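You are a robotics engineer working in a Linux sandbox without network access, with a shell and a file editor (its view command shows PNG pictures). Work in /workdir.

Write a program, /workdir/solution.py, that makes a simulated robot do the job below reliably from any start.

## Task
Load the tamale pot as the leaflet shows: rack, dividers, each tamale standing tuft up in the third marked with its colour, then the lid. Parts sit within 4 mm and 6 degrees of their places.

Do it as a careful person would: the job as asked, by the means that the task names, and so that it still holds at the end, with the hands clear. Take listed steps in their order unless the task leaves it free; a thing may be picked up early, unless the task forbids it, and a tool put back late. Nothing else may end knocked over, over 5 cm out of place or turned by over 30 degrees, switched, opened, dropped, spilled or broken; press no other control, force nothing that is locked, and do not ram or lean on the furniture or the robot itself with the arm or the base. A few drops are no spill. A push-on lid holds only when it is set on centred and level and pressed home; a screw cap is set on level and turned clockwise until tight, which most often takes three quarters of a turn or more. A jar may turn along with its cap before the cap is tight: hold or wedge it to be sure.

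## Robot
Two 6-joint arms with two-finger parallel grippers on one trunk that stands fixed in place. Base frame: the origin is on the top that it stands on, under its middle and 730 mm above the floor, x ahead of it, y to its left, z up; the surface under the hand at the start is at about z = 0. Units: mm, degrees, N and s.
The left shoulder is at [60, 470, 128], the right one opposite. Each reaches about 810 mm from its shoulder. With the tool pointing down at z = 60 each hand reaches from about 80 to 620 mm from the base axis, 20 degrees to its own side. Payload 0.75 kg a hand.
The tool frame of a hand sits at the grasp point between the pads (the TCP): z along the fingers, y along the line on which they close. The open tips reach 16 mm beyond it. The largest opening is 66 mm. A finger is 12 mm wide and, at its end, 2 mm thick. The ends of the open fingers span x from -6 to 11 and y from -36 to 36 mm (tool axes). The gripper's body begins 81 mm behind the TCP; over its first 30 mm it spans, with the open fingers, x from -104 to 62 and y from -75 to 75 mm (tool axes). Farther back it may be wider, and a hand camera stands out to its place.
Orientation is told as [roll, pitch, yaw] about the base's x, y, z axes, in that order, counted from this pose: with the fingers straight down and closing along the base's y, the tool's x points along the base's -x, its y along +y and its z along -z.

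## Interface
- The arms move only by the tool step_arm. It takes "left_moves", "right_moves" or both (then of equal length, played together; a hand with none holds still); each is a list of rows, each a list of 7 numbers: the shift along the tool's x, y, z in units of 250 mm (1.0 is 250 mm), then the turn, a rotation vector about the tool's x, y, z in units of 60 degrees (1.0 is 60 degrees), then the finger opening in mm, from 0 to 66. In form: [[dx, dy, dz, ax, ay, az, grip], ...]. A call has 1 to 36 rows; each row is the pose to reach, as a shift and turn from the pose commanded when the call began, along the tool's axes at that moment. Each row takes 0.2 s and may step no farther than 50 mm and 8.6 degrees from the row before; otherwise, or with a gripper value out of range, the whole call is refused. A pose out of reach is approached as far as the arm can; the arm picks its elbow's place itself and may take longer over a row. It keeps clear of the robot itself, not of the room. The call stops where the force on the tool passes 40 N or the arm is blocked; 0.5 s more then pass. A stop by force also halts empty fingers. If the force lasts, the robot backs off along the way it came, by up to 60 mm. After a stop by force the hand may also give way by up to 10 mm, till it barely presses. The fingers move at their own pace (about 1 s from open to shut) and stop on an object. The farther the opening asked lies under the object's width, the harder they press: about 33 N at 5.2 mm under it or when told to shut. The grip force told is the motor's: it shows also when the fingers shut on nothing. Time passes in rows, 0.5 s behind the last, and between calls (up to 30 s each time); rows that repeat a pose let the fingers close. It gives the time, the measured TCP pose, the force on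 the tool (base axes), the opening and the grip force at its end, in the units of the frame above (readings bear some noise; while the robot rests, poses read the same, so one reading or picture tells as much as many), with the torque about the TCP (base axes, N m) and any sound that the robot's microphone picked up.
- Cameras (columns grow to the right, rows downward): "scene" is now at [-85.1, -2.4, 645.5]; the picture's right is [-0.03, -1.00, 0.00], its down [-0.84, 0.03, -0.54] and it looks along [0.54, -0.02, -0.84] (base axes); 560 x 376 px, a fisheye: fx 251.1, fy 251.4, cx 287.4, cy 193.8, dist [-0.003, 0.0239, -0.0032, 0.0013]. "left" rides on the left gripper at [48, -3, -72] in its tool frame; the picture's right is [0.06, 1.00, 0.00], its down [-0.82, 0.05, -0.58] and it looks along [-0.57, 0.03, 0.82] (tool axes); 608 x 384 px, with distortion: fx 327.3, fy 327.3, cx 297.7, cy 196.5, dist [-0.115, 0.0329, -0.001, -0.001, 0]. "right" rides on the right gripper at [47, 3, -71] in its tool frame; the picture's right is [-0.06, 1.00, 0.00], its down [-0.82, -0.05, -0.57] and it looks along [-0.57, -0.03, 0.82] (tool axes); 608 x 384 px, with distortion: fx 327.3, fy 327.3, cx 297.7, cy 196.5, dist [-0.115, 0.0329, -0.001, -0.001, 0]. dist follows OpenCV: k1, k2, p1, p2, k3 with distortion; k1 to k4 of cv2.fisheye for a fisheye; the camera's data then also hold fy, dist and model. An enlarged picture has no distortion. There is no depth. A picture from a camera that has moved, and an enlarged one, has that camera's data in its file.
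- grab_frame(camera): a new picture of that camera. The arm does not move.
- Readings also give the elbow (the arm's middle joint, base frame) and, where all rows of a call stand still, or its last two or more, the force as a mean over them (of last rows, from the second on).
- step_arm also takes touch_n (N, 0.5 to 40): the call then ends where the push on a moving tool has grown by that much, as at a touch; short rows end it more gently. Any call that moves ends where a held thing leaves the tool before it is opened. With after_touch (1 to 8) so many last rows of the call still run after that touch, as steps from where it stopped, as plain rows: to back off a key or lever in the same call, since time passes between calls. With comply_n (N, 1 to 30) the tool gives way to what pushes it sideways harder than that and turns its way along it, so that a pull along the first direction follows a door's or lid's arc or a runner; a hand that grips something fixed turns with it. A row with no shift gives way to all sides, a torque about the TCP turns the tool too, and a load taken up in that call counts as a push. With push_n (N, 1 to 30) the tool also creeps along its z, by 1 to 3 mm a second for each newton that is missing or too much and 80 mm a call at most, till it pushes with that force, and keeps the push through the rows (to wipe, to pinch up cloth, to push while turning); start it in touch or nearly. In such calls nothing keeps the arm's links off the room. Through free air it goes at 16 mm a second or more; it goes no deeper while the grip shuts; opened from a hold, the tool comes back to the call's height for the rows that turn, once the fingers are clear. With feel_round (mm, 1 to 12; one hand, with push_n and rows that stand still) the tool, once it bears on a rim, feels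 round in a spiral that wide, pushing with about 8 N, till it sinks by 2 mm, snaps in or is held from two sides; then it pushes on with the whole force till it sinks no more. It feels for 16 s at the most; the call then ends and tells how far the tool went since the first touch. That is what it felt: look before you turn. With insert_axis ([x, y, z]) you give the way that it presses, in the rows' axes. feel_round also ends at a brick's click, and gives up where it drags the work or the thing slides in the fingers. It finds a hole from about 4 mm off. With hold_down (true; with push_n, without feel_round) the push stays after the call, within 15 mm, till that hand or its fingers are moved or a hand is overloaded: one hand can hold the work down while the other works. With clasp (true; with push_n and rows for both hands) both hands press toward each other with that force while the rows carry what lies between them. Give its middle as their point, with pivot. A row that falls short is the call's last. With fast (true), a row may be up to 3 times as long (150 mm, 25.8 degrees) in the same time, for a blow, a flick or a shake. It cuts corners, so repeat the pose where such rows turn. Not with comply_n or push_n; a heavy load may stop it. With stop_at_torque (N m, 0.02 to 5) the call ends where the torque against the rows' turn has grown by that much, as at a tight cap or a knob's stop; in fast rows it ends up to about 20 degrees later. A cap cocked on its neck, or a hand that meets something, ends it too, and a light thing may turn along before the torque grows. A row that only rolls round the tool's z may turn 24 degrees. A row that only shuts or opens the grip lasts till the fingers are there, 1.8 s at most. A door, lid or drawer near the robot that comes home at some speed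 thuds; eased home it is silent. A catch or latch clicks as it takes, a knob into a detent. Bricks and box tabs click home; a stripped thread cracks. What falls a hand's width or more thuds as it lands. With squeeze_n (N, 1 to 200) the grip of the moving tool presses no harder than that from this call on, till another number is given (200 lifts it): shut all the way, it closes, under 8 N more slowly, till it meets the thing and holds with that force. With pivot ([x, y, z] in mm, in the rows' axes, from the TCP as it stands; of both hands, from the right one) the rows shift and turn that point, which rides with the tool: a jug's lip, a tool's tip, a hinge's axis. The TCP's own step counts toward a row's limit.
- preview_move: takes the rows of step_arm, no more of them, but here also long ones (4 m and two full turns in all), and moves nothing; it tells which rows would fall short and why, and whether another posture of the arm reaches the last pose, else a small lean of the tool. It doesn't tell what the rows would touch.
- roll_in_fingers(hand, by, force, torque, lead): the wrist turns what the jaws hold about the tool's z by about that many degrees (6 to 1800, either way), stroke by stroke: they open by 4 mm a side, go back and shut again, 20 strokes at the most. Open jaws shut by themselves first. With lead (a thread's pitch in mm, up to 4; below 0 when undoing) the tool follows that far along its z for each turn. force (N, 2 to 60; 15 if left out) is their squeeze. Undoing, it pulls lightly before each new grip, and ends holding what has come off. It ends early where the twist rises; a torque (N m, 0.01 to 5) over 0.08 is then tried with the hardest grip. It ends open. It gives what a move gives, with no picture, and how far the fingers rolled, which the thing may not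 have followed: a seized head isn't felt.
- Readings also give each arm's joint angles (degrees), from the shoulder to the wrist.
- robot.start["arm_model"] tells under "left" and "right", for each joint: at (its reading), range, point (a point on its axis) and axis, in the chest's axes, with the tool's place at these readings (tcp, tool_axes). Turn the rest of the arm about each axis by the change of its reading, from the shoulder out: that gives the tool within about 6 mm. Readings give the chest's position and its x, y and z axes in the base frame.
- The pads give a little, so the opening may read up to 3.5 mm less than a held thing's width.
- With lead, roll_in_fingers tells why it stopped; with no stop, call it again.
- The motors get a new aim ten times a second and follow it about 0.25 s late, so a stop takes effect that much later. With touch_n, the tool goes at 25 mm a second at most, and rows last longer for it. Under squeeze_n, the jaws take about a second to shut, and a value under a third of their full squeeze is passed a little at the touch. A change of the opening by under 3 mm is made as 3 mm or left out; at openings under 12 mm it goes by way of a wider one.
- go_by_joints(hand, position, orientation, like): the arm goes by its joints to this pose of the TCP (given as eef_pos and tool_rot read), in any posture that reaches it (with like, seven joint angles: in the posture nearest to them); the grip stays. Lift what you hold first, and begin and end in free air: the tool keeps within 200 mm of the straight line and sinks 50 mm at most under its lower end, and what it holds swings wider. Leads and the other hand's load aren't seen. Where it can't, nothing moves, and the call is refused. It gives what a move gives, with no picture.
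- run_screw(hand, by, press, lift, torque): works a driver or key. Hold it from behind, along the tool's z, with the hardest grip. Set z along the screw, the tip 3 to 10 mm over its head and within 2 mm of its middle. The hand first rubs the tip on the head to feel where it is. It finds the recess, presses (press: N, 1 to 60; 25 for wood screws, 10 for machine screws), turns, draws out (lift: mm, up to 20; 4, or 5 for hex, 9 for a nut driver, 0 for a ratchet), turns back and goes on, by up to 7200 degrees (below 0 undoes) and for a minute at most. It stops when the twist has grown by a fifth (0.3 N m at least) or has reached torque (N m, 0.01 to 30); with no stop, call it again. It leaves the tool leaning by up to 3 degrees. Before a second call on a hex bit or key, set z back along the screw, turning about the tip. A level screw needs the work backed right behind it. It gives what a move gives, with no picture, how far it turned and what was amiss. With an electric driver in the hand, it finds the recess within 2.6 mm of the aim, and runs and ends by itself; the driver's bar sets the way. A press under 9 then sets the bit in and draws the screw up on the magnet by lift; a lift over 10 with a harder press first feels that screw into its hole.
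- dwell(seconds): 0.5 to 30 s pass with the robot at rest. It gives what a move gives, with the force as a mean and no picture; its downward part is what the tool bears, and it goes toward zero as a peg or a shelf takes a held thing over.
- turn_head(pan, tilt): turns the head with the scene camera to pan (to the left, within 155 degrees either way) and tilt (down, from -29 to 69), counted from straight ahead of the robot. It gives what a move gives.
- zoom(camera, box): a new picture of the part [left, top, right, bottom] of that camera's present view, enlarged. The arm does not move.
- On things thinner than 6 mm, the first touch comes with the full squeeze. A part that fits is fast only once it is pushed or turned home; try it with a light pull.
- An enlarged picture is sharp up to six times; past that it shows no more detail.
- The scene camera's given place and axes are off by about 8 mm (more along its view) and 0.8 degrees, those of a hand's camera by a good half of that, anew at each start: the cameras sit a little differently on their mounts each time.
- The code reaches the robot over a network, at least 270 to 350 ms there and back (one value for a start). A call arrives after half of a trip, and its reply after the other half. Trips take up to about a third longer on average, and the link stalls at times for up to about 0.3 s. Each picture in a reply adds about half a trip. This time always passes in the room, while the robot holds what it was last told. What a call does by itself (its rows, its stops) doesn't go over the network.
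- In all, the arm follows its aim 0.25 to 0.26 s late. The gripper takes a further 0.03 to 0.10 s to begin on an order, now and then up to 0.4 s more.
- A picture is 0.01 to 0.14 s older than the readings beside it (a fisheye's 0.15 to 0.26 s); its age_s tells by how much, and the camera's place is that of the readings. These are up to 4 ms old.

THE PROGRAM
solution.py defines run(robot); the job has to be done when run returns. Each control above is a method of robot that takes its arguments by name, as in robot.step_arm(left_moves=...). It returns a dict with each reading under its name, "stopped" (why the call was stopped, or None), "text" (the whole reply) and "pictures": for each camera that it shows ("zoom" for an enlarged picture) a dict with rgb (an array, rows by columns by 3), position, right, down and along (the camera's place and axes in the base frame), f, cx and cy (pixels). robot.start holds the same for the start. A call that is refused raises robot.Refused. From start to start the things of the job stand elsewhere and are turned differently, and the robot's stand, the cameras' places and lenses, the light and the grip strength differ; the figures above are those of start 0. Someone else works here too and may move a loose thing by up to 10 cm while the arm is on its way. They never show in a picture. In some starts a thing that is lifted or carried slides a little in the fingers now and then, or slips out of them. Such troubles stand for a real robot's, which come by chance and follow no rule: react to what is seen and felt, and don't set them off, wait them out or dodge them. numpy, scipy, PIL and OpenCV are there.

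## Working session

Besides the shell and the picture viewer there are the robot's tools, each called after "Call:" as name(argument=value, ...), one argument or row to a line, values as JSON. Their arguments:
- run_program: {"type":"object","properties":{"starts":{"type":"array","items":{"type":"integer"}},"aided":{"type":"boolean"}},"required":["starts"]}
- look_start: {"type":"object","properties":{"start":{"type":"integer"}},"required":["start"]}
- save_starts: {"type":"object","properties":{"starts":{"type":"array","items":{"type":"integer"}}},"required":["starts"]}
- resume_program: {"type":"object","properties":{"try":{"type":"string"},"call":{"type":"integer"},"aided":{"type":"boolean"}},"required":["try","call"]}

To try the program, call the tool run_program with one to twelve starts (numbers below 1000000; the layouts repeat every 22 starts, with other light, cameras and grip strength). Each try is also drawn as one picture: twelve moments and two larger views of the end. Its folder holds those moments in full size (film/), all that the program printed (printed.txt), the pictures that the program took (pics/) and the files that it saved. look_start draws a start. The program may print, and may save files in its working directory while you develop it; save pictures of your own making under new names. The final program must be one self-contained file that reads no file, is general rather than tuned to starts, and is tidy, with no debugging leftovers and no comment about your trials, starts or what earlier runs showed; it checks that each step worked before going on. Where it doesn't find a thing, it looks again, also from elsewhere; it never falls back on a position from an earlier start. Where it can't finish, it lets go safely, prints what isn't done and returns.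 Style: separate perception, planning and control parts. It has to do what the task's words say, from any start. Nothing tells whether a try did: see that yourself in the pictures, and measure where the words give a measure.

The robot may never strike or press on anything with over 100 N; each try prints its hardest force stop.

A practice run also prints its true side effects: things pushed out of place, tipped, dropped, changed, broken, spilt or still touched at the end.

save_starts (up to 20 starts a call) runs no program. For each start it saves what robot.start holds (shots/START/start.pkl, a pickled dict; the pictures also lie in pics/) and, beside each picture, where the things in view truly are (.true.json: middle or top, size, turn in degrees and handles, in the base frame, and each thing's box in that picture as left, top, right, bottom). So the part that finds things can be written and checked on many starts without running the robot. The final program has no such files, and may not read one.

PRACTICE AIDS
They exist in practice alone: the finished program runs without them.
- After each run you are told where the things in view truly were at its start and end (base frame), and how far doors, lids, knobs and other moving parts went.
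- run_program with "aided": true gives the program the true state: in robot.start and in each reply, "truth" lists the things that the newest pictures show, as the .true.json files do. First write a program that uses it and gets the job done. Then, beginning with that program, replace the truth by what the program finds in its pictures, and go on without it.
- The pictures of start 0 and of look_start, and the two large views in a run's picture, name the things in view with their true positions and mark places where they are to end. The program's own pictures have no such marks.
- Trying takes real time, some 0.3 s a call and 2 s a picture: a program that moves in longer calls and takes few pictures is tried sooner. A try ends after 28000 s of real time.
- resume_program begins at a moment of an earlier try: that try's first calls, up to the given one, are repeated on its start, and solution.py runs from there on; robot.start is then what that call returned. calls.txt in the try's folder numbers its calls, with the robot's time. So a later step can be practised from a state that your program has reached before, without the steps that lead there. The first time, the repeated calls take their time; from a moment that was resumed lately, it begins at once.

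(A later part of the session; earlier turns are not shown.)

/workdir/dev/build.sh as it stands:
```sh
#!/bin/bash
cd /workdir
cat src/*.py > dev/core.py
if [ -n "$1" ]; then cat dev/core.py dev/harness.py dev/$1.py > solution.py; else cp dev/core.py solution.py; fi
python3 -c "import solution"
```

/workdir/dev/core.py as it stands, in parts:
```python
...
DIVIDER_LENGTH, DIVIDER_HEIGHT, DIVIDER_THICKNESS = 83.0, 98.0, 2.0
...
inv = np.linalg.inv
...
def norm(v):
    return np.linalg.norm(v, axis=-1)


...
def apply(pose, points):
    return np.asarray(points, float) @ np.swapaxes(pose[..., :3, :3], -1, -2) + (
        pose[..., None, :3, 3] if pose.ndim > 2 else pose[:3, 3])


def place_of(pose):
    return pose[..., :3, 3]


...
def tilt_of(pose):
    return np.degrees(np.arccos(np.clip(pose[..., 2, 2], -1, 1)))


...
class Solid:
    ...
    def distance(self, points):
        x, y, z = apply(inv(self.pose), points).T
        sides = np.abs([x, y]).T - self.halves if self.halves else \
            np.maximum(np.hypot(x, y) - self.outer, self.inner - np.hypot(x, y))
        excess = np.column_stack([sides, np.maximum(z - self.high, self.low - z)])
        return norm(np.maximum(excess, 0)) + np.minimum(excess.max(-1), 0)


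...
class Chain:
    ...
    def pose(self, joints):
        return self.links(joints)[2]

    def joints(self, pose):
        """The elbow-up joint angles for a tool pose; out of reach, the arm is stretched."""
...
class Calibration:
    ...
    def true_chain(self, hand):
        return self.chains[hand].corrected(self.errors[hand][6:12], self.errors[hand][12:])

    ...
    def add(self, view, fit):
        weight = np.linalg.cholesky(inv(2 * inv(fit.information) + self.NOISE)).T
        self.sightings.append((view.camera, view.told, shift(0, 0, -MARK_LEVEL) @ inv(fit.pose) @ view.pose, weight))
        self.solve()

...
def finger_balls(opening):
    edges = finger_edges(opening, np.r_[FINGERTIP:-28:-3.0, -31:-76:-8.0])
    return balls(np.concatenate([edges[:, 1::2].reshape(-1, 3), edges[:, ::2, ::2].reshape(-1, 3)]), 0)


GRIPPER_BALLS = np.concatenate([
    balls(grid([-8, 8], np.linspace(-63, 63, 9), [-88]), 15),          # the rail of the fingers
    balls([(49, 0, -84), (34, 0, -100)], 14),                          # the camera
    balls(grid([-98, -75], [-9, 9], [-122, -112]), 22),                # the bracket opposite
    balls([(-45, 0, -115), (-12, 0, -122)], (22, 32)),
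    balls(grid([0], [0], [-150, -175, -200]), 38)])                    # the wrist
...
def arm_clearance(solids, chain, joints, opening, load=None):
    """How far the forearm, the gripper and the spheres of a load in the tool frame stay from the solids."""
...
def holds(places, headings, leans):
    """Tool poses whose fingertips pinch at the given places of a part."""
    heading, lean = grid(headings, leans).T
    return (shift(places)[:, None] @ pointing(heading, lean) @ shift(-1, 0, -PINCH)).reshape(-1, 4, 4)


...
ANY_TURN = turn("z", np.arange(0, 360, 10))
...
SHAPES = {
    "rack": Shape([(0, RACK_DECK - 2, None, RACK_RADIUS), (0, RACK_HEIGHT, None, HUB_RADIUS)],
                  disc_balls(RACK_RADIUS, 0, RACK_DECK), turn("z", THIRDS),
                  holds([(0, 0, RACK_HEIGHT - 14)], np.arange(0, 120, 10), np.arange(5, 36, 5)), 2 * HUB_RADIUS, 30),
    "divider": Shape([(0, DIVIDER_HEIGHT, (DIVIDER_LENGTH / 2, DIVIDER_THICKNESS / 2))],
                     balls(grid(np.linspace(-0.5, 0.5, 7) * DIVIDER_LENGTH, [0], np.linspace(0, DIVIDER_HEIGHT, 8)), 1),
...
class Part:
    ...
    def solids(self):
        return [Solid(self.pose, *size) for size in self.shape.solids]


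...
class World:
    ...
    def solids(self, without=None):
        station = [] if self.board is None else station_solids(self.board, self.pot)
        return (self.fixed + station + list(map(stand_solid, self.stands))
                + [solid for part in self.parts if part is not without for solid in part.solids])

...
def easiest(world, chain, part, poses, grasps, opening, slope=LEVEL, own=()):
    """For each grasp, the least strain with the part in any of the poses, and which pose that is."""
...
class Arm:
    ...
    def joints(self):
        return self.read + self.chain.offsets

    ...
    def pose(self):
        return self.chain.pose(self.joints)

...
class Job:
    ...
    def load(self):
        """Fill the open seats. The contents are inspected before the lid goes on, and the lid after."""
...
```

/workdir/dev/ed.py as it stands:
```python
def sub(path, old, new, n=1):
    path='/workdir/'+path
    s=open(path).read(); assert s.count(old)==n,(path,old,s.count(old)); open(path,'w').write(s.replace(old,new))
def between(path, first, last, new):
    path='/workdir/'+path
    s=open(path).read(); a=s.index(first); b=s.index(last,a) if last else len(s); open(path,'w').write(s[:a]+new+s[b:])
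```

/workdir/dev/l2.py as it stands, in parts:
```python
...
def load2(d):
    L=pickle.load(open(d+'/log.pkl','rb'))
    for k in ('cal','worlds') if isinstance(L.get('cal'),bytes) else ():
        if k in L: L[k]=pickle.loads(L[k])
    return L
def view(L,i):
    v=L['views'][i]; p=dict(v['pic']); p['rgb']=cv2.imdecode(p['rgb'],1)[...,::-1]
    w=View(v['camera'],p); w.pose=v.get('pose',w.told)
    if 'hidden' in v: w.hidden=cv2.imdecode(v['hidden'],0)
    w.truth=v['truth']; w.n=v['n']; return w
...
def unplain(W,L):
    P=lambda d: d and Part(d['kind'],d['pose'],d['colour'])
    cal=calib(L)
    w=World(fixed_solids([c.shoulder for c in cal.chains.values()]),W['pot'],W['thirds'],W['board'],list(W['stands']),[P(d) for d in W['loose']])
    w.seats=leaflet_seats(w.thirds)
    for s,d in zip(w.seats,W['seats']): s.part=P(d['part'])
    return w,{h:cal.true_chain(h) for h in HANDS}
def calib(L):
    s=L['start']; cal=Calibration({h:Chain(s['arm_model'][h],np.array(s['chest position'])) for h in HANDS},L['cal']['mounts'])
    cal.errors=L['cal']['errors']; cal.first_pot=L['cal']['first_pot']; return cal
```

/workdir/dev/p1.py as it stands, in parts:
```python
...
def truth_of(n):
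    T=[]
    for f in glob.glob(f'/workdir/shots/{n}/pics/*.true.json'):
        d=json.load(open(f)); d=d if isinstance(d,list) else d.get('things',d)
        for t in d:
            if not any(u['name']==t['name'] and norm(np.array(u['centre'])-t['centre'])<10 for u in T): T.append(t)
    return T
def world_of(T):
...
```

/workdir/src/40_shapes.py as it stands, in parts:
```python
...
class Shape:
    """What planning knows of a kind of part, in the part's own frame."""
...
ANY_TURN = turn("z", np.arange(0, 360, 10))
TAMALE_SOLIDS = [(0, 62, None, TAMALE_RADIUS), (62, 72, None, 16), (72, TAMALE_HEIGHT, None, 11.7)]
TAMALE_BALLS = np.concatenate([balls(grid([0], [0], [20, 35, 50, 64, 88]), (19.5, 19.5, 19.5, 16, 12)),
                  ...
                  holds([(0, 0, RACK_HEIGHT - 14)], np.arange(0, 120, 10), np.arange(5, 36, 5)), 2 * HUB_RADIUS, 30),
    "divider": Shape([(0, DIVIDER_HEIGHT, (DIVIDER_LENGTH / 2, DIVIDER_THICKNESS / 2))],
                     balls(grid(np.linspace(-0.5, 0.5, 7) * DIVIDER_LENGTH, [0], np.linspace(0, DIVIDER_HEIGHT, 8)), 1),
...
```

```bash
cd /workdir/dev && export OMP_NUM_THREADS=1 && sed -n 353,376p ../runs/025_start95/debug.txt | cut -c1-170; cat > /tmp/t10.py <<'E'
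import sys; sys.path.insert(0,'/workdir/dev')
from l2 import *
np.set_printoptions(precision=1,suppress=True,linewidth=200)
L=load2('/workdir/runs/025_start95'); cal=calib(L); ch=cal.true_chain('right')
n,W=[x for x in L['worlds'] if x[0]>416][0]; w,CH=unplain(W,L)
def who(tool,op):
    out=[]
    names=['fixed']*len(w.fixed)+['board','leaflet','wall','floor','handle','handle','rail','rail','rail']+['stand']*len(w.stands)+[p.name for p in w.parts for s in p.solids]
    for gname,g in (('grip',GRIPPER_BALLS),('fing',finger_balls(op))):
        P=apply(tool,g[:,:3])
        for nm,s in zip(names,w.solids()):
            d=s.distance(P)-g[:,3]; k=d.argmin()
            if d[k]<14: out.append((round(d[k],1),gname,nm,g[k,:3].round(),apply(inv(w.pot),P[k]).round()))
    for o in sorted(out,key=lambda o:o[0])[:5]: print('    ',*o)
for m in L['moves']:
    if m['n'] in (342,357,371,477,478,479):
        for nm,q in (('goal',m['path'][-1]),('got',m['read'])):
            tool=ch.pose(q+ch.offsets); print(m['n'],nm,place_of(tool),'z',tool[:3,2].round(2),'x',tool[:3,0].round(2)); who(tool,18)
im=[view(L,i).rgb for i in (125,126,127)]
cv2.imwrite('/tmp/m.png',np.hstack(im)[...,::-1])
E
python3 /tmp/t10.py
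```

```text
#457 641s TAKE red tamale right  cost 8.6 lean 30 [ 443. -375.    9.] -> [395.  24.  38.]
#459 656s     travel right [ 404. -383.  169.] miss [ 1.1 -0.1 -2.1] w 44.6
#460 656s   pot v178 159 0.99 [ 0.  -0.1 -0. ]
#461 656s   fit59 take red tamale 59 0.80 x1 d [-1.4 -0.4 -0.9  0.   0.4  0. ] true [ 443. -375.   59.] err [-1.9 -0.3 -1.1] tilt 0.3/0
#462 659s     straight z 131 miss [ 1.   0.7 -0.1] [-0.  -0.3  0.1] w 44.6 F [-0.1  0.   3.2]
#463 659s   fit60 take red tamale 62 0.76 x1 d [ 0.9 -0.1 -0.1  0.   0.1 -0. ] true [ 443. -375.   59.] err [-1.  -0.2 -1.2] tilt 0.4/0
#464 661s     straight z 107 miss [1.2 0.6 1.5] [-0.   0.1  0.1] w 44.6 F [-3.2 -0.6  1.3]
#465 662s     straight z 107 miss [0.6 0.3 1.1] [ 0.2  0.  -0.3] w 44.6 F [ 5.   0.1 -0.4]
#466 665s   grip 0 {'squeeze_n': 6} width 19.5 force 4.6
#467 666s     straight z 143 miss [-1.5 -1.6 -1.4] [-0.2  0.3 -0.1] w 19.5 F [ 1.3  0.7 -4.4]
#469 671s     travel right [393.  21. 266.] miss [-1.4 -0.  -0.7] w 19.5
#471 671s   fit61 measure_load2 red tamale 106 0.75 x1 d [ 1.9  0.8 -1.2  0.2 -0.8  0. ] true [391.  25. 216.] err [ 0.3  0.6 -2. ] tilt 0.2/0
#472 673s     straight z 261 miss [0.7 0.9 1. ] [ 0.2  0.1 -0. ] w 19.5 F [6.3 9.5 3.9]
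#473 673s   slid? False v183 43 0.62 true [392.  25. 212.] err [ 1.   0.2 -1.5] tilt 0.2/0
#474 676s     straight z 205 miss [ 0.2 -0.3 -3.3] [-0.2  0.1  0.2] w 19.5 F [6.5 9.7 2.1]
#475 676s   slid? False v184 41 0.59 true [391.  23. 152.] err [ 1.4  0.7 -1.8] tilt 0.2/1
#476 678s     straight z 153 miss [ 0.3 -0.6 -0.5] [ 0.2 -0.  -0.1] w 19.5 F [-0.4  0.9  1.3]
#477 678s   slid? False v185 23 0.64 true [392.  23. 102.] err [ 0.7  0.8 -1. ] tilt 0.2/0
#478 680s     straight z 137 miss [-0.1  0.6  5.1] [ 0.3 -0.5  0.2] w 19.5 F [-1.5 -2.1  5.1]
#479 682s   grip 28 {} width 28.5 force 0.0
#480 684s     straight z 166 miss [ 0.8 -0.2  0.1] [ 0.1 -0.1 -0. ] w 28.5 F [ 6.4  8.3 -0.4]
#481 685s     straight z 202 miss [ 0.6 -0.5 -0.2] [-0.1 -0.1 -0. ] w 44.6 F [ 4.7  7.4 -0.3]
#482 685s   fit62 check red tamale 44 0.80 x1 d [-1.1  0.4  1.9 -0.3  0.3  0. ] true [392.  25.  89.] err [-0.7 -1.4  0.4] tilt 0.4/0
#482 685s TAKE red tamale right  cost 4.5 lean 5 [ 350. -196.    9.] -> [ 290. -260.    9.]
342 goal [389.6  15.1 133.6] z [ 0.3  0.5 -0.8] x [-0.4 -0.7 -0.5]
     0.0 fing divider [15. -9. -7.] [ 54.  -1. 123.]
     1.0 fing green tamale [ 18. -24. -16.] [ 63. -14. 129.]
     13.1 fing wall [-15. -23. -13.] [ 76.  11. 144.]
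342 got [391.1  17.9 141.7] z [ 0.3  0.5 -0.8] x [-0.4 -0.7 -0.6]
     0.8 fing divider [ 13. -17.  -1.] [ 65.   2. 127.]
     8.8 fing green tamale [ 18. -24. -16.] [ 65. -12. 137.]
     12.5 fing wall [-12. -19.  -4.] [ 76.  18. 143.]
357 goal [389.7  15.4 133.8] z [ 0.3  0.5 -0.8] x [-0.4 -0.7 -0.5]
     -0.3 fing divider [15. -9. -7.] [ 54.  -1. 123.]
     1.3 fing green tamale [ 18. -24. -16.] [ 63. -14. 129.]
     13.0 fing wall [-15. -23. -13.] [ 76.  12. 144.]
357 got [389.9  17.5 142.5] z [ 0.3  0.5 -0.8] x [-0.4 -0.7 -0.6]
     0.5 fing divider [ 13. -17.  -1.] [ 64.   1. 128.]
     8.8 fing green tamale [ 17. -23. -13.] [ 64.  -9. 136.]
     13.8 fing wall [-12. -19.  -4.] [ 74.  17. 144.]
371 goal [390.3  15.9 133.5] z [ 0.3  0.5 -0.8] x [-0.4 -0.7 -0.5]
     -0.8 fing divider [15. -9. -7.] [ 55.  -0. 123.]
     1.9 fing green tamale [ 18. -24. -16.] [ 64. -14. 129.]
     12.3 fing wall [-15. -23. -13.] [ 77.  12. 144.]
371 got [391.2  17.8 142.1] z [ 0.3  0.5 -0.8] x [-0.4 -0.7 -0.6]
     0.6 fing divider [ 13. -17.  -1.] [ 66.   2. 127.]
     9.1 fing green tamale [ 17. -23. -13.] [ 65.  -9. 135.]
     12.4 fing wall [-12. -19.  -4.] [ 76.  18. 143.]
478 goal [392.6  19.3 136.9] z [ 0.3  0.4 -0.9] x [-0.6 -0.7 -0.5]
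     0.0 fing divider [ 14. -19.  -4.] [ 63.  -1. 125.]
     5.4 fing green tamale [ 18. -24. -16.] [ 61. -11. 133.]
     10.7 fing wall [-14. -21. -10.] [ 78.  14. 143.]
478 got [392.5  19.8 142.1] z [ 0.3  0.4 -0.9] x [-0.6 -0.7 -0.5]
     1.2 fing divider [ 13. -17.  -1.] [ 63.   2. 128.]
     9.7 fing green tamale [ 17. -23. -13.] [ 61.  -8. 136.]
     11.4 fing wall [-12. -19.  -4.] [ 77.  17. 142.]
```

View /tmp/m.png

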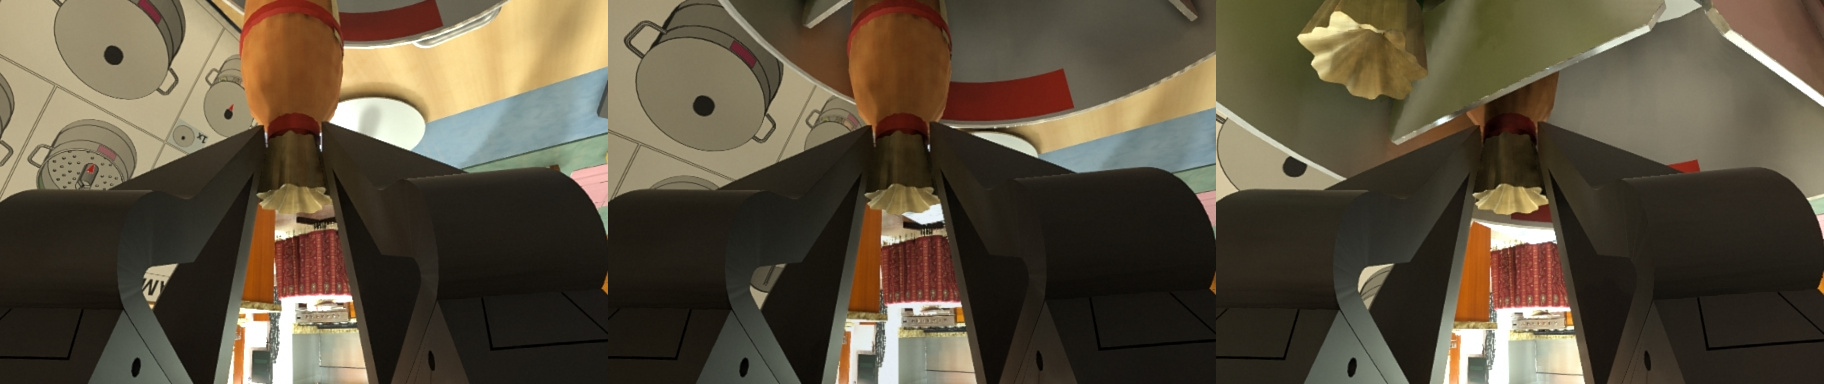

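```bash
cd /workdir/dev && export OMP_NUM_THREADS=1 && cat > /tmp/t11.py <<'E'
import sys; sys.path.insert(0,'/workdir/dev')
from p1 import *
import pickle
np.set_printoptions(precision=1,suppress=True,linewidth=220)
CALS=pickle.load(open('/tmp/cals_.pkl','rb'))
name,CH,pot,sh=CALS[3]
w=world_of(truth_of(0)); w.loose=[]
for s in w.seats[:-1]: s.part=Part(s.kind,w.pot@s.pose,s.colour)
shape=SHAPES['tamale']
for s in w.seats[4:-1]:
    keep=s.part; s.part=None
    inner=[o for o in w.seats if s in o.after and o.kind=='tamale']; kp=[o.part for o in inner]
    for o in inner: o.part=None
    for hand,ch in CH.items():
        poses=keep.pose@ANY_TURN
        c,k=easiest(w,ch,None,poses,shape.grasps,30)
        tools=poses[k]@shape.grasps
        g=arm_clearance(w.solids(),ch,ch.joints(tools),30)
        print(place_of(keep.pose)[:2].round(),hand[0],'cost',c,'gap',g)
    s.part=keep
    for o,p in zip(inner,kp): o.part=p
print(180-tilt_of(shape.grasps))
E
python3 /tmp/t11.py
```

```text
[279.  37.] l cost [ 9.2  7.1  5.6  5.8  8.7  9.1  9.6  8.1  8.  10.6] gap [-1.   0.5  1.   0.5 -1.1 -1.2 -1.4 -0.9  0.  -1.2]
[279.  37.] r cost [inf inf inf inf inf inf 6.7 4.2 4.  3.9] gap [-1.2 -1.9 -1.7 -1.5 -1.4 -1.9  0.2  2.9  3.1  3.1]
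[279. -41.] l cost [inf inf inf inf inf inf 7.1 4.3 4.  3.9] gap [-1.6 -1.9 -1.7 -1.5 -1.4 -1.9  0.2  2.9  3.1  3.1]
[279. -41.] r cost [ 9.2  7.2  5.4  5.8  8.7  9.1  9.6  8.1  7.6 10.2] gap [-1.   0.5  1.   0.5 -1.1 -1.2 -1.4 -0.9  0.  -1.2]
[292.  -2.] l cost [4.4 inf inf inf 2.9 2.4 2.6 3.  4.2 5.7] gap [6.8 4.5 4.1 3.9 7.5 7.4 6.1 4.7 3.2 1. ]
[292.  -2.] r cost [4.1 inf inf inf 2.7 2.4 2.6 3.  4.1 5.7] gap [6.8 4.5 4.1 3.9 7.5 7.4 6.1 4.7 3.2 1. ]
[392.  24.] l cost [inf inf inf inf inf inf 7.1 4.3 4.  3.9] gap [-1.6 -1.7 -1.8 -0.7  0.8  2.   0.2  2.9  3.1  3.1]
[392.  24.] r cost [inf inf inf inf inf inf inf inf 6.7 7. ] gap [-6.4 -6.  -3.6  0.3 -0.4  2.   1.   0.7 -0.1 -0.1]
[325.  63.] l cost [ 9.2  7.1  5.6  5.8  8.7  9.1  9.6  8.1  8.1 10.7] gap [-1.   0.5  1.   0.5 -1.1 -1.2 -1.4 -0.9  0.  -1.2]
[325.  63.] r cost [inf inf inf inf inf inf inf inf 6.7 7. ] gap [-3.7 -1.   1.2 -0.7 -1.5 -1.6 -1.5 -1.7 -0.1 -0.1]
[352.  33.] l cost [4.3 inf inf inf 2.9 2.4 2.6 3.  4.2 5.7] gap [6.8 6.6 5.4 4.1 7.5 7.4 6.1 4.7 3.2 1. ]
[352.  33.] r cost [inf inf inf inf inf inf inf 3.5 4.3 6.3] gap [-7.3 -5.4 -3.2  3.4  2.5  1.1  0.4  4.2  2.   0.3]
[325. -67.] l cost [inf inf inf inf inf inf inf inf 6.8 7.1] gap [-6.9 -1.9 -0.8  1.8 -1.3 -1.8 -1.5 -1.7 -0.1 -0.1]
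[325. -67.] r cost [ 9.2  7.   5.4  5.8  8.7  9.1  9.6  8.1  7.5 10.2] gap [-1.   0.5  1.   0.5 -1.1 -1.2 -1.4 -0.9  0.  -1.2]
[392. -28.] l cost [inf inf inf inf inf inf inf inf 6.8 7.1] gap [-8.9 -5.  -5.6  0.8 -0.8  1.9  1.   0.7 -0.1 -0.1]
[392. -28.] r cost [inf inf inf inf inf inf 6.7 4.2 4.  3.9] gap [-1.6 -1.7 -1.8 -0.7  0.8  2.   0.2  2.9  3.1  3.1]
[352. -37.] l cost [inf inf inf inf inf inf inf 3.6 4.3 6.4] gap [-8.4 -6.6 -4.4  0.5  2.5  1.1  0.4  4.2  2.   0.3]
[352. -37.] r cost [4.2 inf inf inf 2.7 2.4 2.6 3.  4.2 5.7] gap [6.4 6.6 5.4 4.1 7.5 7.4 6.1 4.7 3.2 1. ]
[10.  5.  0.  5. 10. 15. 20. 25. 30. 35.]
```

```bash
cd /workdir/dev && export OMP_NUM_THREADS=1 && cat > /tmp/t12.py <<'E'
import glob,re,collections,numpy as np
R=collections.defaultdict(list)
for f in sorted(glob.glob('/workdir/runs/02[2-5]*/debug.txt')):
    L=open(f).read().split('\n'); cur=None
    for i,l in enumerate(L):
        m=re.search(r'TAKE (\w+) tamale (\w+)\s+cost ([\d.]+) lean (\d+) \[.*\] -> \[(.*)\]',l)
        if 'TAKE' in l:
            cur=None
            if m:
                t=np.array(m.group(5).split(),float)
                if abs(t[2]-38)<3: cur=(m.group(2),int(m.group(4)),t,float(m.group(3)))
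        if cur and ('RETRY' in l or re.search(r'grip [1-9]',l)) and 'straight' in L[i-1]:
            z=float(re.search(r'straight z (\d+)',L[i-1]).group(1)); miss=np.array(re.search(r'miss \[(.*?)\]',L[i-1]).group(1).split(),float)
            if z>145: continue
            S=np.array([(279,37),(279,-41),(292,-2),(392,24),(325,63),(352,33),(325,-67),(392,-28),(352,-37)])
            k=np.linalg.norm(S-cur[2][:2],axis=1).argmin()
            R[(tuple(S[k].tolist()),cur[0],cur[1])].append(round(miss[2])); cur=None
for k in sorted(R): print(k,sorted(R[k]))
E
python3 /tmp/t12.py
```

```text
((279, -41), 'left', 30) [2, 3, 3, 3, 3, 3]
((279, -41), 'left', 35) [0, 1, 2, 2, 2, 2, 3, 3, 3, 3, 3, 3, 3]
((279, -41), 'right', 0) [0, 1, 1, 1, 1, 2, 2, 2, 2, 2, 2, 3]
((279, -41), 'right', 5) [2, 2]
((279, 37), 'right', 30) [1, 2, 2, 2, 2, 2, 3, 3, 3, 3, 3, 3, 3, 3, 3, 3, 3, 3, 3, 3, 3, 3, 3, 3, 4, 4, 4, 4, 4]
((279, 37), 'right', 35) [2, 2, 2, 3, 3]
((292, -2), 'left', 15) [0, 1, 2]
((292, -2), 'right', 15) [1, 1, 1, 1, 1, 2, 2, 2, 2, 2, 2, 2, 2, 2, 2, 2, 2, 2, 2, 3, 3, 3, 3, 3, 3, 3, 3, 3, 3]
((292, -2), 'right', 25) [4]
((325, -67), 'left', 35) [7]
((325, -67), 'right', 0) [0, 1, 1, 1, 2, 2, 2, 2, 2, 2, 2, 2, 2, 2, 2, 2, 2, 2, 2, 2, 2, 3, 3, 3]
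((325, -67), 'right', 5) [0, 1, 2, 2, 2, 3, 3, 3, 4]
((325, 63), 'left', 0) [3]
((325, 63), 'right', 25) [7]
((325, 63), 'right', 30) [1, 1, 1, 1, 1, 1, 2, 2, 2, 2, 2, 2, 2, 2, 2, 3, 3, 3, 4, 4, 4, 4, 4, 4, 4, 4, 5, 6, 6, 6, 7, 7]
((325, 63), 'right', 35) [6, 7]
((352, -37), 'left', 30) [2]
((352, -37), 'right', 10) [0, 3]
((352, -37), 'right', 15) [1, 1, 1, 1, 2, 2, 2, 2, 2, 2, 2, 2, 2, 2, 2, 2, 2, 2, 3, 3, 3, 3, 3, 3, 3, 3, 4, 4, 4]
((352, -37), 'right', 35) [3]
((352, 33), 'left', 15) [3]
((352, 33), 'right', 25) [0, 0, 0, 0, 1, 1, 1, 1, 1, 2, 2, 2, 2, 2, 2, 2, 2, 2, 2, 2, 2, 2, 2, 2, 2, 3, 3, 3, 3, 3, 3, 3, 3, 4]
((392, -28), 'right', 25) [1, 2, 2, 3]
((392, -28), 'right', 30) [0, 1, 1, 1, 1, 1, 2, 2, 2, 2, 2, 3, 3, 3, 4, 4]
((392, -28), 'right', 35) [0, 0, 1, 1, 1, 1, 2, 2, 2, 2, 2, 2, 2, 3, 3, 3, 3, 4, 5]
((392, 24), 'left', 30) [1, 1, 2, 2, 2, 2]
((392, 24), 'left', 35) [0, 0, 0, 1, 1, 1, 1, 1, 2, 2, 2, 2, 3, 3, 4]
((392, 24), 'right', 30) [2, 2, 2, 2, 3, 3, 3, 3, 3, 3, 4, 4, 4, 5, 5, 5, 5, 8]
```

```bash
cd /workdir/dev && export OMP_NUM_THREADS=1 && cat > /tmp/t13.py <<'E'
import sys; sys.path.insert(0,'/workdir/dev')
from p1 import *
import pickle
np.set_printoptions(precision=1,suppress=True,linewidth=220)
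CALS=pickle.load(open('/tmp/cals_.pkl','rb'))
name,CH,pot,sh=CALS[3]
w=world_of(truth_of(0)); w.loose=[]
for s in w.seats[:-1]: s.part=Part(s.kind,w.pot@s.pose,s.colour)
SHAPES['divider'].solids.insert(0,(0,95,(41.5,3.5)))
for h in (90,93):
  grasps=holds([(0,0,h)],[0],np.arange(-10,41,5)); print(h,180-tilt_of(grasps))
  for s in w.seats[4:-1]:
    keep=s.part; s.part=None
    inner=[o for o in w.seats if s in o.after and o.kind=='tamale']; kp=[o.part for o in inner]
    for o in inner: o.part=None
    for hand,ch in list(CH.items())[1:]:
        poses=keep.pose@ANY_TURN
        c,k=easiest(w,ch,None,poses,grasps,28)
        tools=poses[k]@grasps
        g=arm_clearance(w.solids(),ch,ch.joints(tools),28)
        print(place_of(keep.pose)[:2].round(),hand[0],'cost',c,'gap',g)
    s.part=keep
    for o,p in zip(inner,kp): o.part=p
E
python3 /tmp/t13.py
```

```text
90 [10.  5.  0.  5. 10. 15. 20. 25. 30. 35. 40.]
[279.  37.] r cost [inf inf inf inf inf inf 6.5 3.9 4.1 3.6 3.6] gap [-1.2 -1.4 -1.5 -1.8 -1.4 -1.2  0.3  3.4  2.7  3.8  3.9]
[279. -41.] r cost [9.5 6.7 5.4 5.4 8.  8.8 9.  7.4 6.5 7.9 9.3] gap [-0.9  0.8  1.1  0.9 -0.8 -1.1 -0.8  0.1  0.8 -0.2 -0.9]
[292.  -2.] r cost [4.1 inf inf inf 2.5 2.3 2.5 2.9 4.  5.3 6.2] gap [7.1 5.4 5.1 4.7 8.3 8.1 6.4 4.8 3.5 1.  0.2]
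[392.  24.] r cost [inf inf inf inf inf inf inf inf 5.7 6.9 8.3] gap [-5.8 -5.7 -2.6 -3.2 -1.9  1.8  1.3  0.5  0.8 -0.2 -0.9]
[325.  63.] r cost [inf inf inf inf inf inf inf inf 5.7 6.9 8.3] gap [-3.7 -3.2 -0.4 -3.5 -3.2 -1.7 -1.7 -1.5  0.8 -0.2 -0.9]
[352.  33.] r cost [inf inf inf inf inf inf inf 3.4 4.2 5.3 5.9] gap [-7.3 -5.4 -3.2  3.9  2.8  1.6  0.9  4.4  2.2  1.3  0.7]
[325. -67.] r cost [9.4 6.6 5.4 5.4 8.  8.8 9.  7.4 6.4 7.9 9.3] gap [-0.9  0.8  1.1  0.9 -0.8 -1.1 -0.8  0.1  0.8 -0.2 -0.9]
[392. -28.] r cost [inf inf inf inf inf inf 6.5 3.9 4.1 3.6 3.6] gap [-1.8 -1.1 -1.6 -0.1  1.4  1.8  0.3  3.4  2.7  3.8  3.9]
[352. -37.] r cost [4.1 inf inf inf 2.5 2.3 2.5 2.9 4.  5.3 6.2] gap [6.7 7.  5.9 4.4 8.3 8.1 6.4 4.8 3.5 1.  0.2]
93 [10.  5.  0.  5. 10. 15. 20. 25. 30. 35. 40.]
[279.  37.] r cost [inf inf inf inf inf inf 5.8 3.6 3.6 3.3 3.3] gap [-0.3 -1.4 -1.5 -1.8 -1.4 -1.2  1.   4.3  3.9  4.4  4.9]
[279. -41.] r cost [8.5 6.3 4.3 4.9 7.5 8.5 7.4 6.8 6.1 6.5 8.2] gap [-0.6  1.3  2.7  1.4 -0.6 -0.6  0.1  0.7  1.4  0.9 -0.3]
[292.  -2.] r cost [3.8 inf inf inf 2.4 2.1 2.2 2.5 3.1 4.4 5.6] gap [8.7 6.7 6.4 5.8 9.4 9.5 8.1 6.4 4.4 2.1 0.8]
[392.  24.] r cost [inf inf inf inf inf inf inf inf 5.3 5.4 7.1] gap [-5.6 -5.4 -1.9 -2.4 -1.4  3.   2.5  1.8  1.4  0.9 -0.3]
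[325.  63.] r cost [inf inf inf inf inf inf inf inf 5.3 5.4 7.1] gap [-3.2 -3.4 -1.2 -3.5 -2.7 -1.6 -1.7 -1.5  1.4  0.9 -0.3]
[352.  33.] r cost [inf inf inf inf inf inf inf 2.9 3.1 3.7 5.2] gap [-6.7 -3.3 -0.6  4.3  4.6  3.5  1.9  6.3  4.7  3.   1.3]
[325. -67.] r cost [8.5 6.1 4.3 4.9 7.5 8.5 7.4 6.8 6.1 6.5 8.1] gap [-0.6  1.3  2.7  1.4 -0.6 -0.6  0.1  0.7  1.4  0.9 -0.3]
[392. -28.] r cost [inf inf inf inf inf inf 5.9 3.6 3.6 3.3 3.3] gap [-1.8 -1.1 -0.5  0.7  2.3  3.   1.   4.3  3.9  4.4  4.9]
[352. -37.] r cost [3.9 inf inf inf 2.5 2.1 2.2 2.5 3.1 4.4 5.6] gap [8.5 8.1 7.  5.8 9.4 9.5 8.1 6.4 4.4 2.1 0.8]
```

```bash
cd /workdir/dev && export OMP_NUM_THREADS=1 && python3 - <<'E'
from ed import *
sub('src/40_shapes.py','''    "divider": Shape([(0, DIVIDER_HEIGHT, (DIVIDER_LENGTH / 2, DIVIDER_THICKNESS / 2))],''','''    "divider": Shape(DIVIDER_SOLIDS,''')
sub('src/40_shapes.py','''TAMALE_SOLIDS = [''','''# Under its top edge a divider counts as thicker, so that a finger which crosses it shows as a collision.
DIVIDER_SOLIDS = [(0, DIVIDER_HEIGHT - 3, (DIVIDER_LENGTH / 2, 3.5)),
                  (0, DIVIDER_HEIGHT, (DIVIDER_LENGTH / 2, DIVIDER_THICKNESS / 2))]
TAMALE_SOLIDS = [''')
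E
./build.sh none; cat > /tmp/t14.py <<'E'
import glob,re
for f in sorted(glob.glob('/workdir/runs/0[12]*/debug.txt')):
    if int(f.split('/')[-2][:3])<17: continue
    L=open(f).read().split('\n'); cur=None; k=0
    for i,l in enumerate(L):
        if 'TAKE' in l: cur=l; j=i; k+=1
        if '!!' in l and ('left the tool' in l or 'slipped' in l):
            print(f.split('/')[-2],k,re.sub(r'cost.*?lean','',cur)[:90],'| steps',i-j,l.split('Setback:')[-1][-75:-45])
E
python3 /tmp/t14.py; ls -d ../runs/01[7-9]* ../runs/02* | wc -l
```

```text
019_start8 8 #272 423s TAKE pink tamale right   15 [ 168. -319.    9.] -> [289.  -2.  38.] | steps 10 ): the held thing left the too
021_start22 12 #381 601s TAKE green tamale right   45 [ 309. -416.   20.] -> [ 450. -480.    0.] | steps 9 ): the held thing left the too
021_start23 14 #414 612s TAKE pink tamale right   45 [ 370. -428.   16.] -> [ 450. -480.    0.] | steps 9 ): the held thing left the too
021_start25 4 #168 249s TAKE divider right   5 [ 449. -178.    9.] -> [313. -48.  38.] | steps 9 ): the held thing left the too
022_start22 14 #457 718s TAKE green tamale right PULL  90 [ 125. -337.   20.] -> [  75. -251.   20.] | steps 10 ): the held thing left the too
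022_start44 12 #389 581s TAKE green tamale right   45 [ 309. -417.   20.] -> [ 430. -480.    0.] | steps 10 ): the held thing left the too
022_start56 16 #492 737s TAKE lid left   15 [419. 286.  11.] -> [334.  -5. 144.] | steps 10 ): the held thing left the too
022_start59 4 #165 246s TAKE divider right   5 [ 448. -172.    9.] -> [310. -43.  38.] | steps 10 ): the held thing left the too
023_start67 6 #238 372s TAKE pink tamale right   30 [ 255. -339.   10.] -> [283.  32.  38.] | steps 11 ): the held thing left the too
024_start68 4 #179 283s TAKE divider right   5 [ 446. -169.    9.] -> [311. -43.  37.] | steps 9 ): the held thing left the too
024_start70 13 #411 617s TAKE pink tamale right   45 [ 135. -191.   19.] -> [ 430. -460.    0.] | steps 10 ): the held thing left the too
024_start70 16 #508 785s TAKE lid left   15 [420. 289.  10.] -> [334.  -2. 144.] | steps 11 ): the held thing left the too
024_start73 10 #324 491s TAKE red tamale right   30 [ 348. -194.    9.] -> [393.  26.  38.] | steps 11 ): the held thing left the too
025_start81 1 #76 108s TAKE rack left   20 [252. 210.   9.] -> [335.  -5.  12.] | steps 10 ): the held thing left the too
025_start81 8 #295 454s TAKE red tamale left   35 [469.  86.   9.] -> [396.  22.  37.] | steps 10 ): the held thing left the too
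025_start88 14 #438 676s TAKE green tamale right PULL  90 [ 126. -338.   20.] -> [ 143. -239.   20.] | steps 10 ): the held thing left the too
025_start89 1 #76 107s TAKE rack left   20 [249. 209.  10.] -> [332.  -6.  12.] | steps 9 ): the held thing left the too
025_start95 17 #598 867s TAKE pink tamale left   50 [313. 197.  29.] -> [230. 280.   9.] | steps 10 ): the held thing left the too
73
```

```bash
cd /workdir && for r in 025_start88 022_start22; do n=$(grep -n 'PULL' runs/$r/debug.txt | head -1 | cut -d: -f1); sed -n "${n},$((n+22))p" runs/$r/debug.txt | cut -c1-200; echo; done; grep -h -A14 PULL runs/025_start8[19]/debug.txt | grep -E "PULL|check|grip" | cut -c1-200
```

```text
#438 676s TAKE green tamale right PULL cost 12.8 lean 90 [ 126. -338.   20.] -> [ 143. -239.   20.]
#440 706s     travel right [  34. -296.   89.] miss [-0.4  2.1  1. ] w 34.6
#441 706s   pot v151 155 0.97 [-1.3  1.6 -0.4]
#442 706s   fit56 take green tamale 87 0.79 x1 d [-0.5  0.8  1.5  0.2  1.9  0. ] true [  76. -336.   20.] err [-1.7  0.5 -1.2] tilt 88.1/90
#443 710s     straight z 53 miss [-0.2  1.5 -0.2] [ 0.4 -0.  -0. ] w 34.6 F [0.3 1.3 2.8]
#444 710s   fit57 take green tamale 84 0.76 x1 d [ 0.6  0.2  0.7  0.3  0.9 -0. ] true [  76. -336.   20.] err [-2.4  1.1 -0.8] tilt 87.2/90
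#445 712s     straight z 30 miss [-0.6  0.6  0.3] [ 0.2 -0.1 -0. ] w 34.6 F [-0.5  0.9  2.4]
#446 714s   grip 0 {'squeeze_n': 6} width 20.5 force 4.7
#447 716s     straight z 36 miss [-0.  -0.8  1. ] [ 0.2 -0.1 -0.2] w 20.5 F [ 0.3 -0.8 -4.6]
   [call 448 stopped: stopped in row 9 (right hand): the held thing left the tool; the commanded pose is now the measured one]
#448 719s !! Setback: the right arm did not get through: stopped in row 9 (right hand): the held thing left the tool; the commanded pose is now the measured one
#450 723s     straight z 76 miss [ 0.  -2.  -1.1] [-0.3  0.1  0.2] w 0.0 F [-0.6 -0.6 -4.4]
#452 728s     travel right [ 300. -560.  340.] miss [ 0.1 -0.4 -0.2] w 0.0
#454 728s   pot v155 153 0.96 [-1.1  1.8 -0.4]
#456 736s     travel right [325. -21. 225.] miss [-0.9  1.3 -1.2] w 0.0
#459 741s     travel right [309. -41. 225.] miss [ 0.8  1.3 -1.2] w 0.0
#462 746s     travel right [326. -14. 225.] miss [-0.2 -0.8 -0.9] w 0.0
#463 746s   fit58 examine divider 73 0.87 x1 d [ 1.3 -1.2 -0.1 -1.9 -0.4  0.2] true [379.  -1.  88.] err [ 0.1 -0.8 -1.6] tilt 1.9/0 dyaw -0.2
#463 746s   fit59 examine divider 67 0.88 x1 d [-0.  -1.2  0.2  0.   0.2  0.2] true [308.  41.  88.] err [ 0.7  0.3 -1.4] tilt 0.2/0 dyaw -0.2
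#463 746s   fit60 examine divider 76 0.83 x1 d [-0.6  0.4  1.1  0.3  0.4 -0.2] true [307. -41.  88.] err [ 0.7  0.6 -0.5] tilt 0.5/0 dyaw 0.4
#463 746s   fit61 examine pink tamale 89 0.72 x1 d [ 1.   1.2  0.6 -0.5  0.5  0. ] true [279.  41.  89.] err [ 0.2 -0.6 -0.9] tilt 0.7/0
#463 746s   fit62 examine pink tamale 90 0.65 x1 d [-0.7 -0.9  1.3 -0.6 -0.1  0. ] true [277. -40.  89.] err [-0.   0.2 -0.2] tilt 0.6/0
#463 746s   fit63 examine pink tamale 150 0.68 x1 d [-1.3 -0.5  0.6 -0.2 -0.  -0. ] true [289.   0.  89.] err [ 0.1 -0.4 -1. ] tilt 0.2/0

#457 718s TAKE green tamale right PULL cost 13.7 lean 90 [ 125. -337.   20.] -> [  75. -251.   20.]
#459 737s     travel right [  35. -296.   89.] miss [ 0.5  1.3 -0.9] w 36.2
#460 737s   pot v160 144 0.90 [0.2 0.2 0.1]
#461 737s   fit58 take green tamale 30 0.86 x1 d [-4.7 -0.5 -0.6 -0.6 -0.  -0. ] true [  76. -336.   20.] err [0.  2.7 3.6] tilt 89.8/90
#462 741s     straight z 57 miss [-0.3  1.2  0.1] [ 0.1  0.2 -0.2] w 36.2 F [0.2 1.2 3.3]
#463 741s   fit59 take green tamale 29 0.78 x1 d [ 0.3  0.5 -0.7  0.3  0.3  0. ] true [  76. -336.   20.] err [0.7 2.2 3.6] tilt 90.2/90
#464 743s     straight z 32 miss [-0.1  0.3  1.1] [ 0.2 -0.1  0.3] w 36.2 F [0.5 1.1 2.3]
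#465 745s   grip 0 {'squeeze_n': 6} width 19.0 force 5.4
#466 746s     straight z 39 miss [0.2 0.1 1.2] [ 0.1 -0.  -0.1] w 19.0 F [ 0.8 -0.8 -4.4]
   [call 467 stopped: stopped in row 9 (right hand): the held thing left the tool; the commanded pose is now the measured one]
#467 750s !! Setback: the right arm did not get through: stopped in row 9 (right hand): the held thing left the tool; the commanded pose is now the measured one
#469 755s     straight z 80 miss [ 0.  -1.3 -0.1] [-0.3 -0.  -0.1] w 0.0 F [ 0.3  0.5 -3.7]
#471 762s     travel right [ 300. -560.  340.] miss [ 1.1 -0.3 -1.7] w 0.0
#473 762s   pot v164 148 0.93 [-0.2 -0.1  0.1]
#475 770s     travel right [338. -24. 225.] miss [-1.1  2.4 -0.8] w 0.0
#478 776s     travel right [312. -56. 225.] miss [ 0.8  1.2 -0.2] w 0.0
#481 781s     travel right [315. -22. 225.] miss [ 0.3 -0.8 -1.1] w 0.0
#482 781s   fit60 examine divider 66 0.85 x1 d [-0.6 -1.   1.  -1.8  0.9  0. ] true [379.  -2.  88.] err [-0.9 -1.  -0.5] tilt 2.0/0 dyaw 0.1
#482 781s   fit61 examine divider 53 0.78 x1 d [-1.4 -2.1 -1.2  0.4  0.2  0.4] true [309.  40.  88.] err [ 1.7 -1.6 -2.6] tilt 0.4/0 dyaw 0.5
#482 781s   fit62 examine divider 76 0.83 x1 d [-0.7 -0.1  1.2 -0.1  0.5 -0.3] true [309. -42.  88.] err [-0.4 -0.1 -0.3] tilt 0.5/0 dyaw -0.2
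#482 781s   fit63 examine pink tamale 69 0.66 x1 d [ 2.  -0.2  0.2 -0.5  1.  -0. ] true [281.  37.  89.] err [-0.3 -0.3 -1.3] tilt 1.1/0
#482 781s   fit64 examine pink tamale 91 0.62 x1 d [ 0.9 -0.9  0.8 -0.3 -0.3 -0. ] true [279. -42.  89.] err [ 0.7 -0.1 -0.7] tilt 0.4/0
#482 781s   fit65 examine pink tamale 113 0.56 x1 d [ 1.6 -1.   0.6  0.1  0.2 -0. ] true [293.  -3.  89.] err [-0.  -0.1 -0.9] tilt 0.2/0

#510 800s TAKE pink tamale right PULL cost 6.9 lean 50 [ 210. -428.   20.] -> [ 310. -428.   20.]
#518 822s   grip 0 {'squeeze_n': 6} width 20.1 force 5.8
#522 829s   grip 29 {} width 29.1 force 0.0
#525 832s   fit73 check pink tamale 47 0.80 x1 d [-1.   0.3  0.9 -1.2 -0.1 -0. ] true [ 302. -476.   19.] err [-0.8 -0.3  0.2] tilt 90.7/90
#423 639s TAKE green tamale right PULL cost 7.1 lean 50 [ 199. -426.   19.] -> [ 299. -426.   19.]
#431 662s   grip 0 {'squeeze_n': 6} width 18.5 force 7.3
#435 668s   grip 28 {} width 27.3 force 0.1
#438 672s   fit57 check green tamale 40 0.69 x1 d [-0.  -0.6 -0.8 -0.9  0.4 -0. ] true [ 301. -476.   19.] err [-2.2  3.5 -4.6] tilt 92.2/90
```

```bash
cd /workdir && for r in 025_start88 022_start22; do n=$(grep -n 'PULL' runs/$r/debug.txt | head -1 | cut -d: -f1); sed -n "${n},\$p" runs/$r/debug.txt | grep -E "SURVEY|TAKE|take" | head -4| cut -c1-200; echo; done; for r in 023_start66 022_start44; do grep -A14 PULL runs/$r/debug.txt | grep -E "PULL|check|grip|!!" | cut -c1-200; done
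```

```text
#438 676s TAKE green tamale right PULL cost 12.8 lean 90 [ 126. -338.   20.] -> [ 143. -239.   20.]
#442 706s   fit56 take green tamale 87 0.79 x1 d [-0.5  0.8  1.5  0.2  1.9  0. ] true [  76. -336.   20.] err [-1.7  0.5 -1.2] tilt 88.1/90
#444 710s   fit57 take green tamale 84 0.76 x1 d [ 0.6  0.2  0.7  0.3  0.9 -0. ] true [  76. -336.   20.] err [-2.4  1.1 -0.8] tilt 87.2/90
#478 755s SURVEY lid [484 335  31]; green tamale [  83 -294   20] lies MISSING -

#457 718s TAKE green tamale right PULL cost 13.7 lean 90 [ 125. -337.   20.] -> [  75. -251.   20.]
#461 737s   fit58 take green tamale 30 0.86 x1 d [-4.7 -0.5 -0.6 -0.6 -0.  -0. ] true [  76. -336.   20.] err [0.  2.7 3.6] tilt 89.8/90
#463 741s   fit59 take green tamale 29 0.78 x1 d [ 0.3  0.5 -0.7  0.3  0.3  0. ] true [  76. -336.   20.] err [0.7 2.2 3.6] tilt 90.2/90
#497 790s SURVEY lid [483 335  32]; green tamale [  26 -278   20] lies MISSING -

#437 689s TAKE green tamale right PULL cost 13.8 lean 90 [ 124. -338.   20.] -> [  74. -251.   20.]
#445 716s   grip 0 {'squeeze_n': 6} width 18.9 force 5.2
#449 723s   grip 28 {} width 27.6 force 0.1
#452 726s   fit58 check green tamale 41 0.95 x1 d [0.6 2.2 0.5 1.1 0.6 0. ] true [  23. -259.   19.] err [2.1 3.3 4.6] tilt 91.6/90
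#476 724s TAKE green tamale right PULL cost 13.7 lean 90 [ 125. -338.   20.] -> [  75. -251.   20.]
#484 751s   grip 0 {'squeeze_n': 6} width 18.6 force 6.5
#488 758s   grip 27 {} width 27.1 force 0.0
#491 761s   fit72 check green tamale 32 0.97 x1 d [ 0.3 -2.5 -1.1  3.   0.2  0. ] true [  23. -255.   19.] err [0.1 2.1 1.8] tilt 92.9/90
```

```bash
cd /workdir && awk 'length>120 {print FILENAME":"FNR": "length": "$0}' src/*.py; python3 - <<'E'
import ast,re,collections
src=open('/workdir/dev/core.py').read(); t=ast.parse(src)
words=collections.Counter(re.findall(r'[A-Za-z_]\w*',re.sub(r'#.*|""".*?"""','',src)))
names=set()
for n in ast.walk(t):
    if isinstance(n,(ast.FunctionDef,ast.ClassDef)): names.add(n.name)
    if isinstance(n,ast.Name) and isinstance(n.ctx,ast.Store): names.add(n.id)
    if isinstance(n,ast.Attribute) and isinstance(n.ctx,ast.Store): names.add(n.attr)
    if isinstance(n,ast.alias): names.add((n.asname or n.name).split('.')[0])
print([n for n in names if words[n]<2])
for f in ast.walk(t):
    if isinstance(f,ast.FunctionDef):
        st={n.id for n in ast.walk(f) if isinstance(n,ast.Name) and isinstance(n.ctx,ast.Store)}|{a.arg for a in f.args.args}
        ld={n.id for n in ast.walk(f) if isinstance(n,ast.Name) and isinstance(n.ctx,ast.Load)}
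        if st-ld-{'_','self'}: print(f.name,st-ld-{'_','self'})
E
```

```text
src/10_geom.py:157: 123:         chain.offsets, chain.shoulder, chain.limits = offsets, self.shoulder + displacement, self.limits + offsets[:, None]
src/20_view.py:45: 126:             cv2.circle(image, self.project(middle).round().astype(int), int(min(radius * self.scale(middle), 1e3)), value, -1)
src/20_view.py:228: 129:         found = [(m, reach) for view, reach in zip(views, reaches) for m in match(view, before @ from_step(step) @ after, reach)]
src/22_pot.py:42: 129:     return (norm(nearest) > POT_OUTER) | ((norm(start) < POT_OUTER) & (norm(start + way) < POT_INNER - 1)) | (share[..., 0] == 0)
src/24_tamale.py:9: 126:     points = np.concatenate([apply(side, grid([out], np.linspace(-run + 10, run - 10, 40), [0])) for side, out, run in sides])
src/24_tamale.py:68: 126:     waist, neck = (shown(dye, polar(radius, np.linspace(-75, 75, 9), (low + high) / 2)) for low, high, radius in TAMALE_BANDS)
src/24_tamale.py:71: 126:     return np.cbrt(waist * (0.1 + 0.9 * neck) * shown(husk, tamale_rings([50, 58, 66], 55, 4))) * np.maximum(1 - 2 * stray, 0)
src/24_tamale.py:107: 122:             m = match_edges(view, pose, signal, polar(radius, angles, high if sign > 0 else low), polar(1.0, angles + 90),
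src/24_tamale.py:112: 135:             m = match_edges(view, pose, smooth(view.rgb @ np.float32([0.7, 0.7, -0.8]), blur), polar(TUFT_TOP[0], angles, TUFT_TOP[1]),
src/26_parts.py:44: 127:         return [Matches(view, HOLES, pixels, np.tile(way, (len(HOLES), 1)), seen.sum()).only(keep & seen) for way in np.eye(2)]
src/26_parts.py:53: 122:     disc = np.mean([plan.gather(plan.lay(view, grey, z), polar(r, angles)) for r, z in ((45, 17), (65, 13), (85, 10))], 0)
src/26_parts.py:93: 123:         across, lengthwise = norm(down * way[..., 0] - right * way[..., 1]), norm(right * way[..., 0] + down * way[..., 1])
src/26_parts.py:113: 122:                 yield match_edges(view, pose, view.log, points - through / 2, along, outward, reach, 0.03, False, through)
src/40_shapes.py:84: 122:     return balls(np.concatenate([polar(r, np.arange(0, 360, 10), low + half) for r in (radius - half, radius / 2)]), half)
src/40_shapes.py:115: 124:                      turn("z", [0, 180]), holds(grid([-12, 0, 12], [0], [DIVIDER_HEIGHT - 14]), [0], np.arange(-40, 41, 5)),
src/40_shapes.py:185: 127:     return norm(apply(error, part.middle) - part.middle), max(tilt_of(error), abs(wrap(yaw_of(error), period)) * (period > 10))
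src/45_plan.py:84: 126:                 best = Transfer(costs[k], hand, part, shape, opening, grasps[k], sources[source[able][k]], targets[target[k]])
src/45_plan.py:125: 123:     ends = ends[(np.abs(ends[:, 1]) < 490) & (ends[:, 0] > 0) & (ground(world.board, ends) == ground(world.board, middle))]
src/45_plan.py:184: 125:     parts = [part for part in world.loose if world.in_pot(part.pose)] or [part for part in world.loose if part.kind in kinds]
src/45_plan.py:185: 121:     parts.sort(key=lambda part: (part.lies, -norm(place_of(part.pose) - place_of(world.pot)) * (part.kind == "divider")))
src/45_plan.py:250: 122:         return [foot, *itertools.takewhile(bool, (self.extended(foot, height * UP) for height in (30, 60, 95, 130, 170)))]
src/45_plan.py:293: 126:         if Pathfinder(world.solids(plan.part), chain, plan.shape.width, plan.part, plan.grasp).way(chain.joints(first), last):
src/60_ctrl.py:72: 128:             self.note(self.robot.go_by_joints(hand=self.name, position=place_of(self.aim).tolist(), orientation=angles.tolist(),
src/60_ctrl.py:104: 130:         rows = np.max([norm(steps[:, :3]) / (0.2 * speed), norm(steps[:, 3:]) / 7.5, np.abs(np.diff(aims, axis=0)).max(1) / 9], 0)
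src/80_scout.py:50: 122:             guess = find_pot(view, place_of(guess), radius, yaw_of(guess) + np.arange(-12, 13, 3), [self.world.thirds])[0]
src/80_scout.py:51: 125:         fit = None if guess is None else fit_pot([view], guess, self.world.thirds, [20, 20, 20, 5, 5, 5], 8 if radius else 5)
src/80_scout.py:77: 127:             found = find_pot(self.eyes.zoom(apply(guess, MARK_LEVEL * UP), 460), place_of(guess), 130, yaws, [world.thirds])[0]
src/80_scout.py:129: 130:         for pose, view in likely("rack", lambda view, near: [find_rack(view, raised(near, -3), 170, np.arange(0, 120, 4))], 0.05):
src/80_scout.py:133: 123:         for pose, view in likely("divider", lambda view, near: find_dividers(view, world.board, place_of(near), 145), 0.5):
src/80_scout.py:136: 126:                 world.stands = [stand for stand in world.stands if norm(place_of(stand - pose)) > 30] + [world.loose[-1].pose]
src/80_scout.py:149: 122:                           for merit, pose in best_tamales(views, colour, poses, world.pot, resting_spread, known, wanted)]
src/90_job.py:11: 126:                          *(shift(0, 0, PINCH + out) @ turn("y", [-12, 12, -24, 24]) @ shift(0, 0, -PINCH) for out in (0, 9))])
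['cKDTree']
find_dividers {'along'}
```

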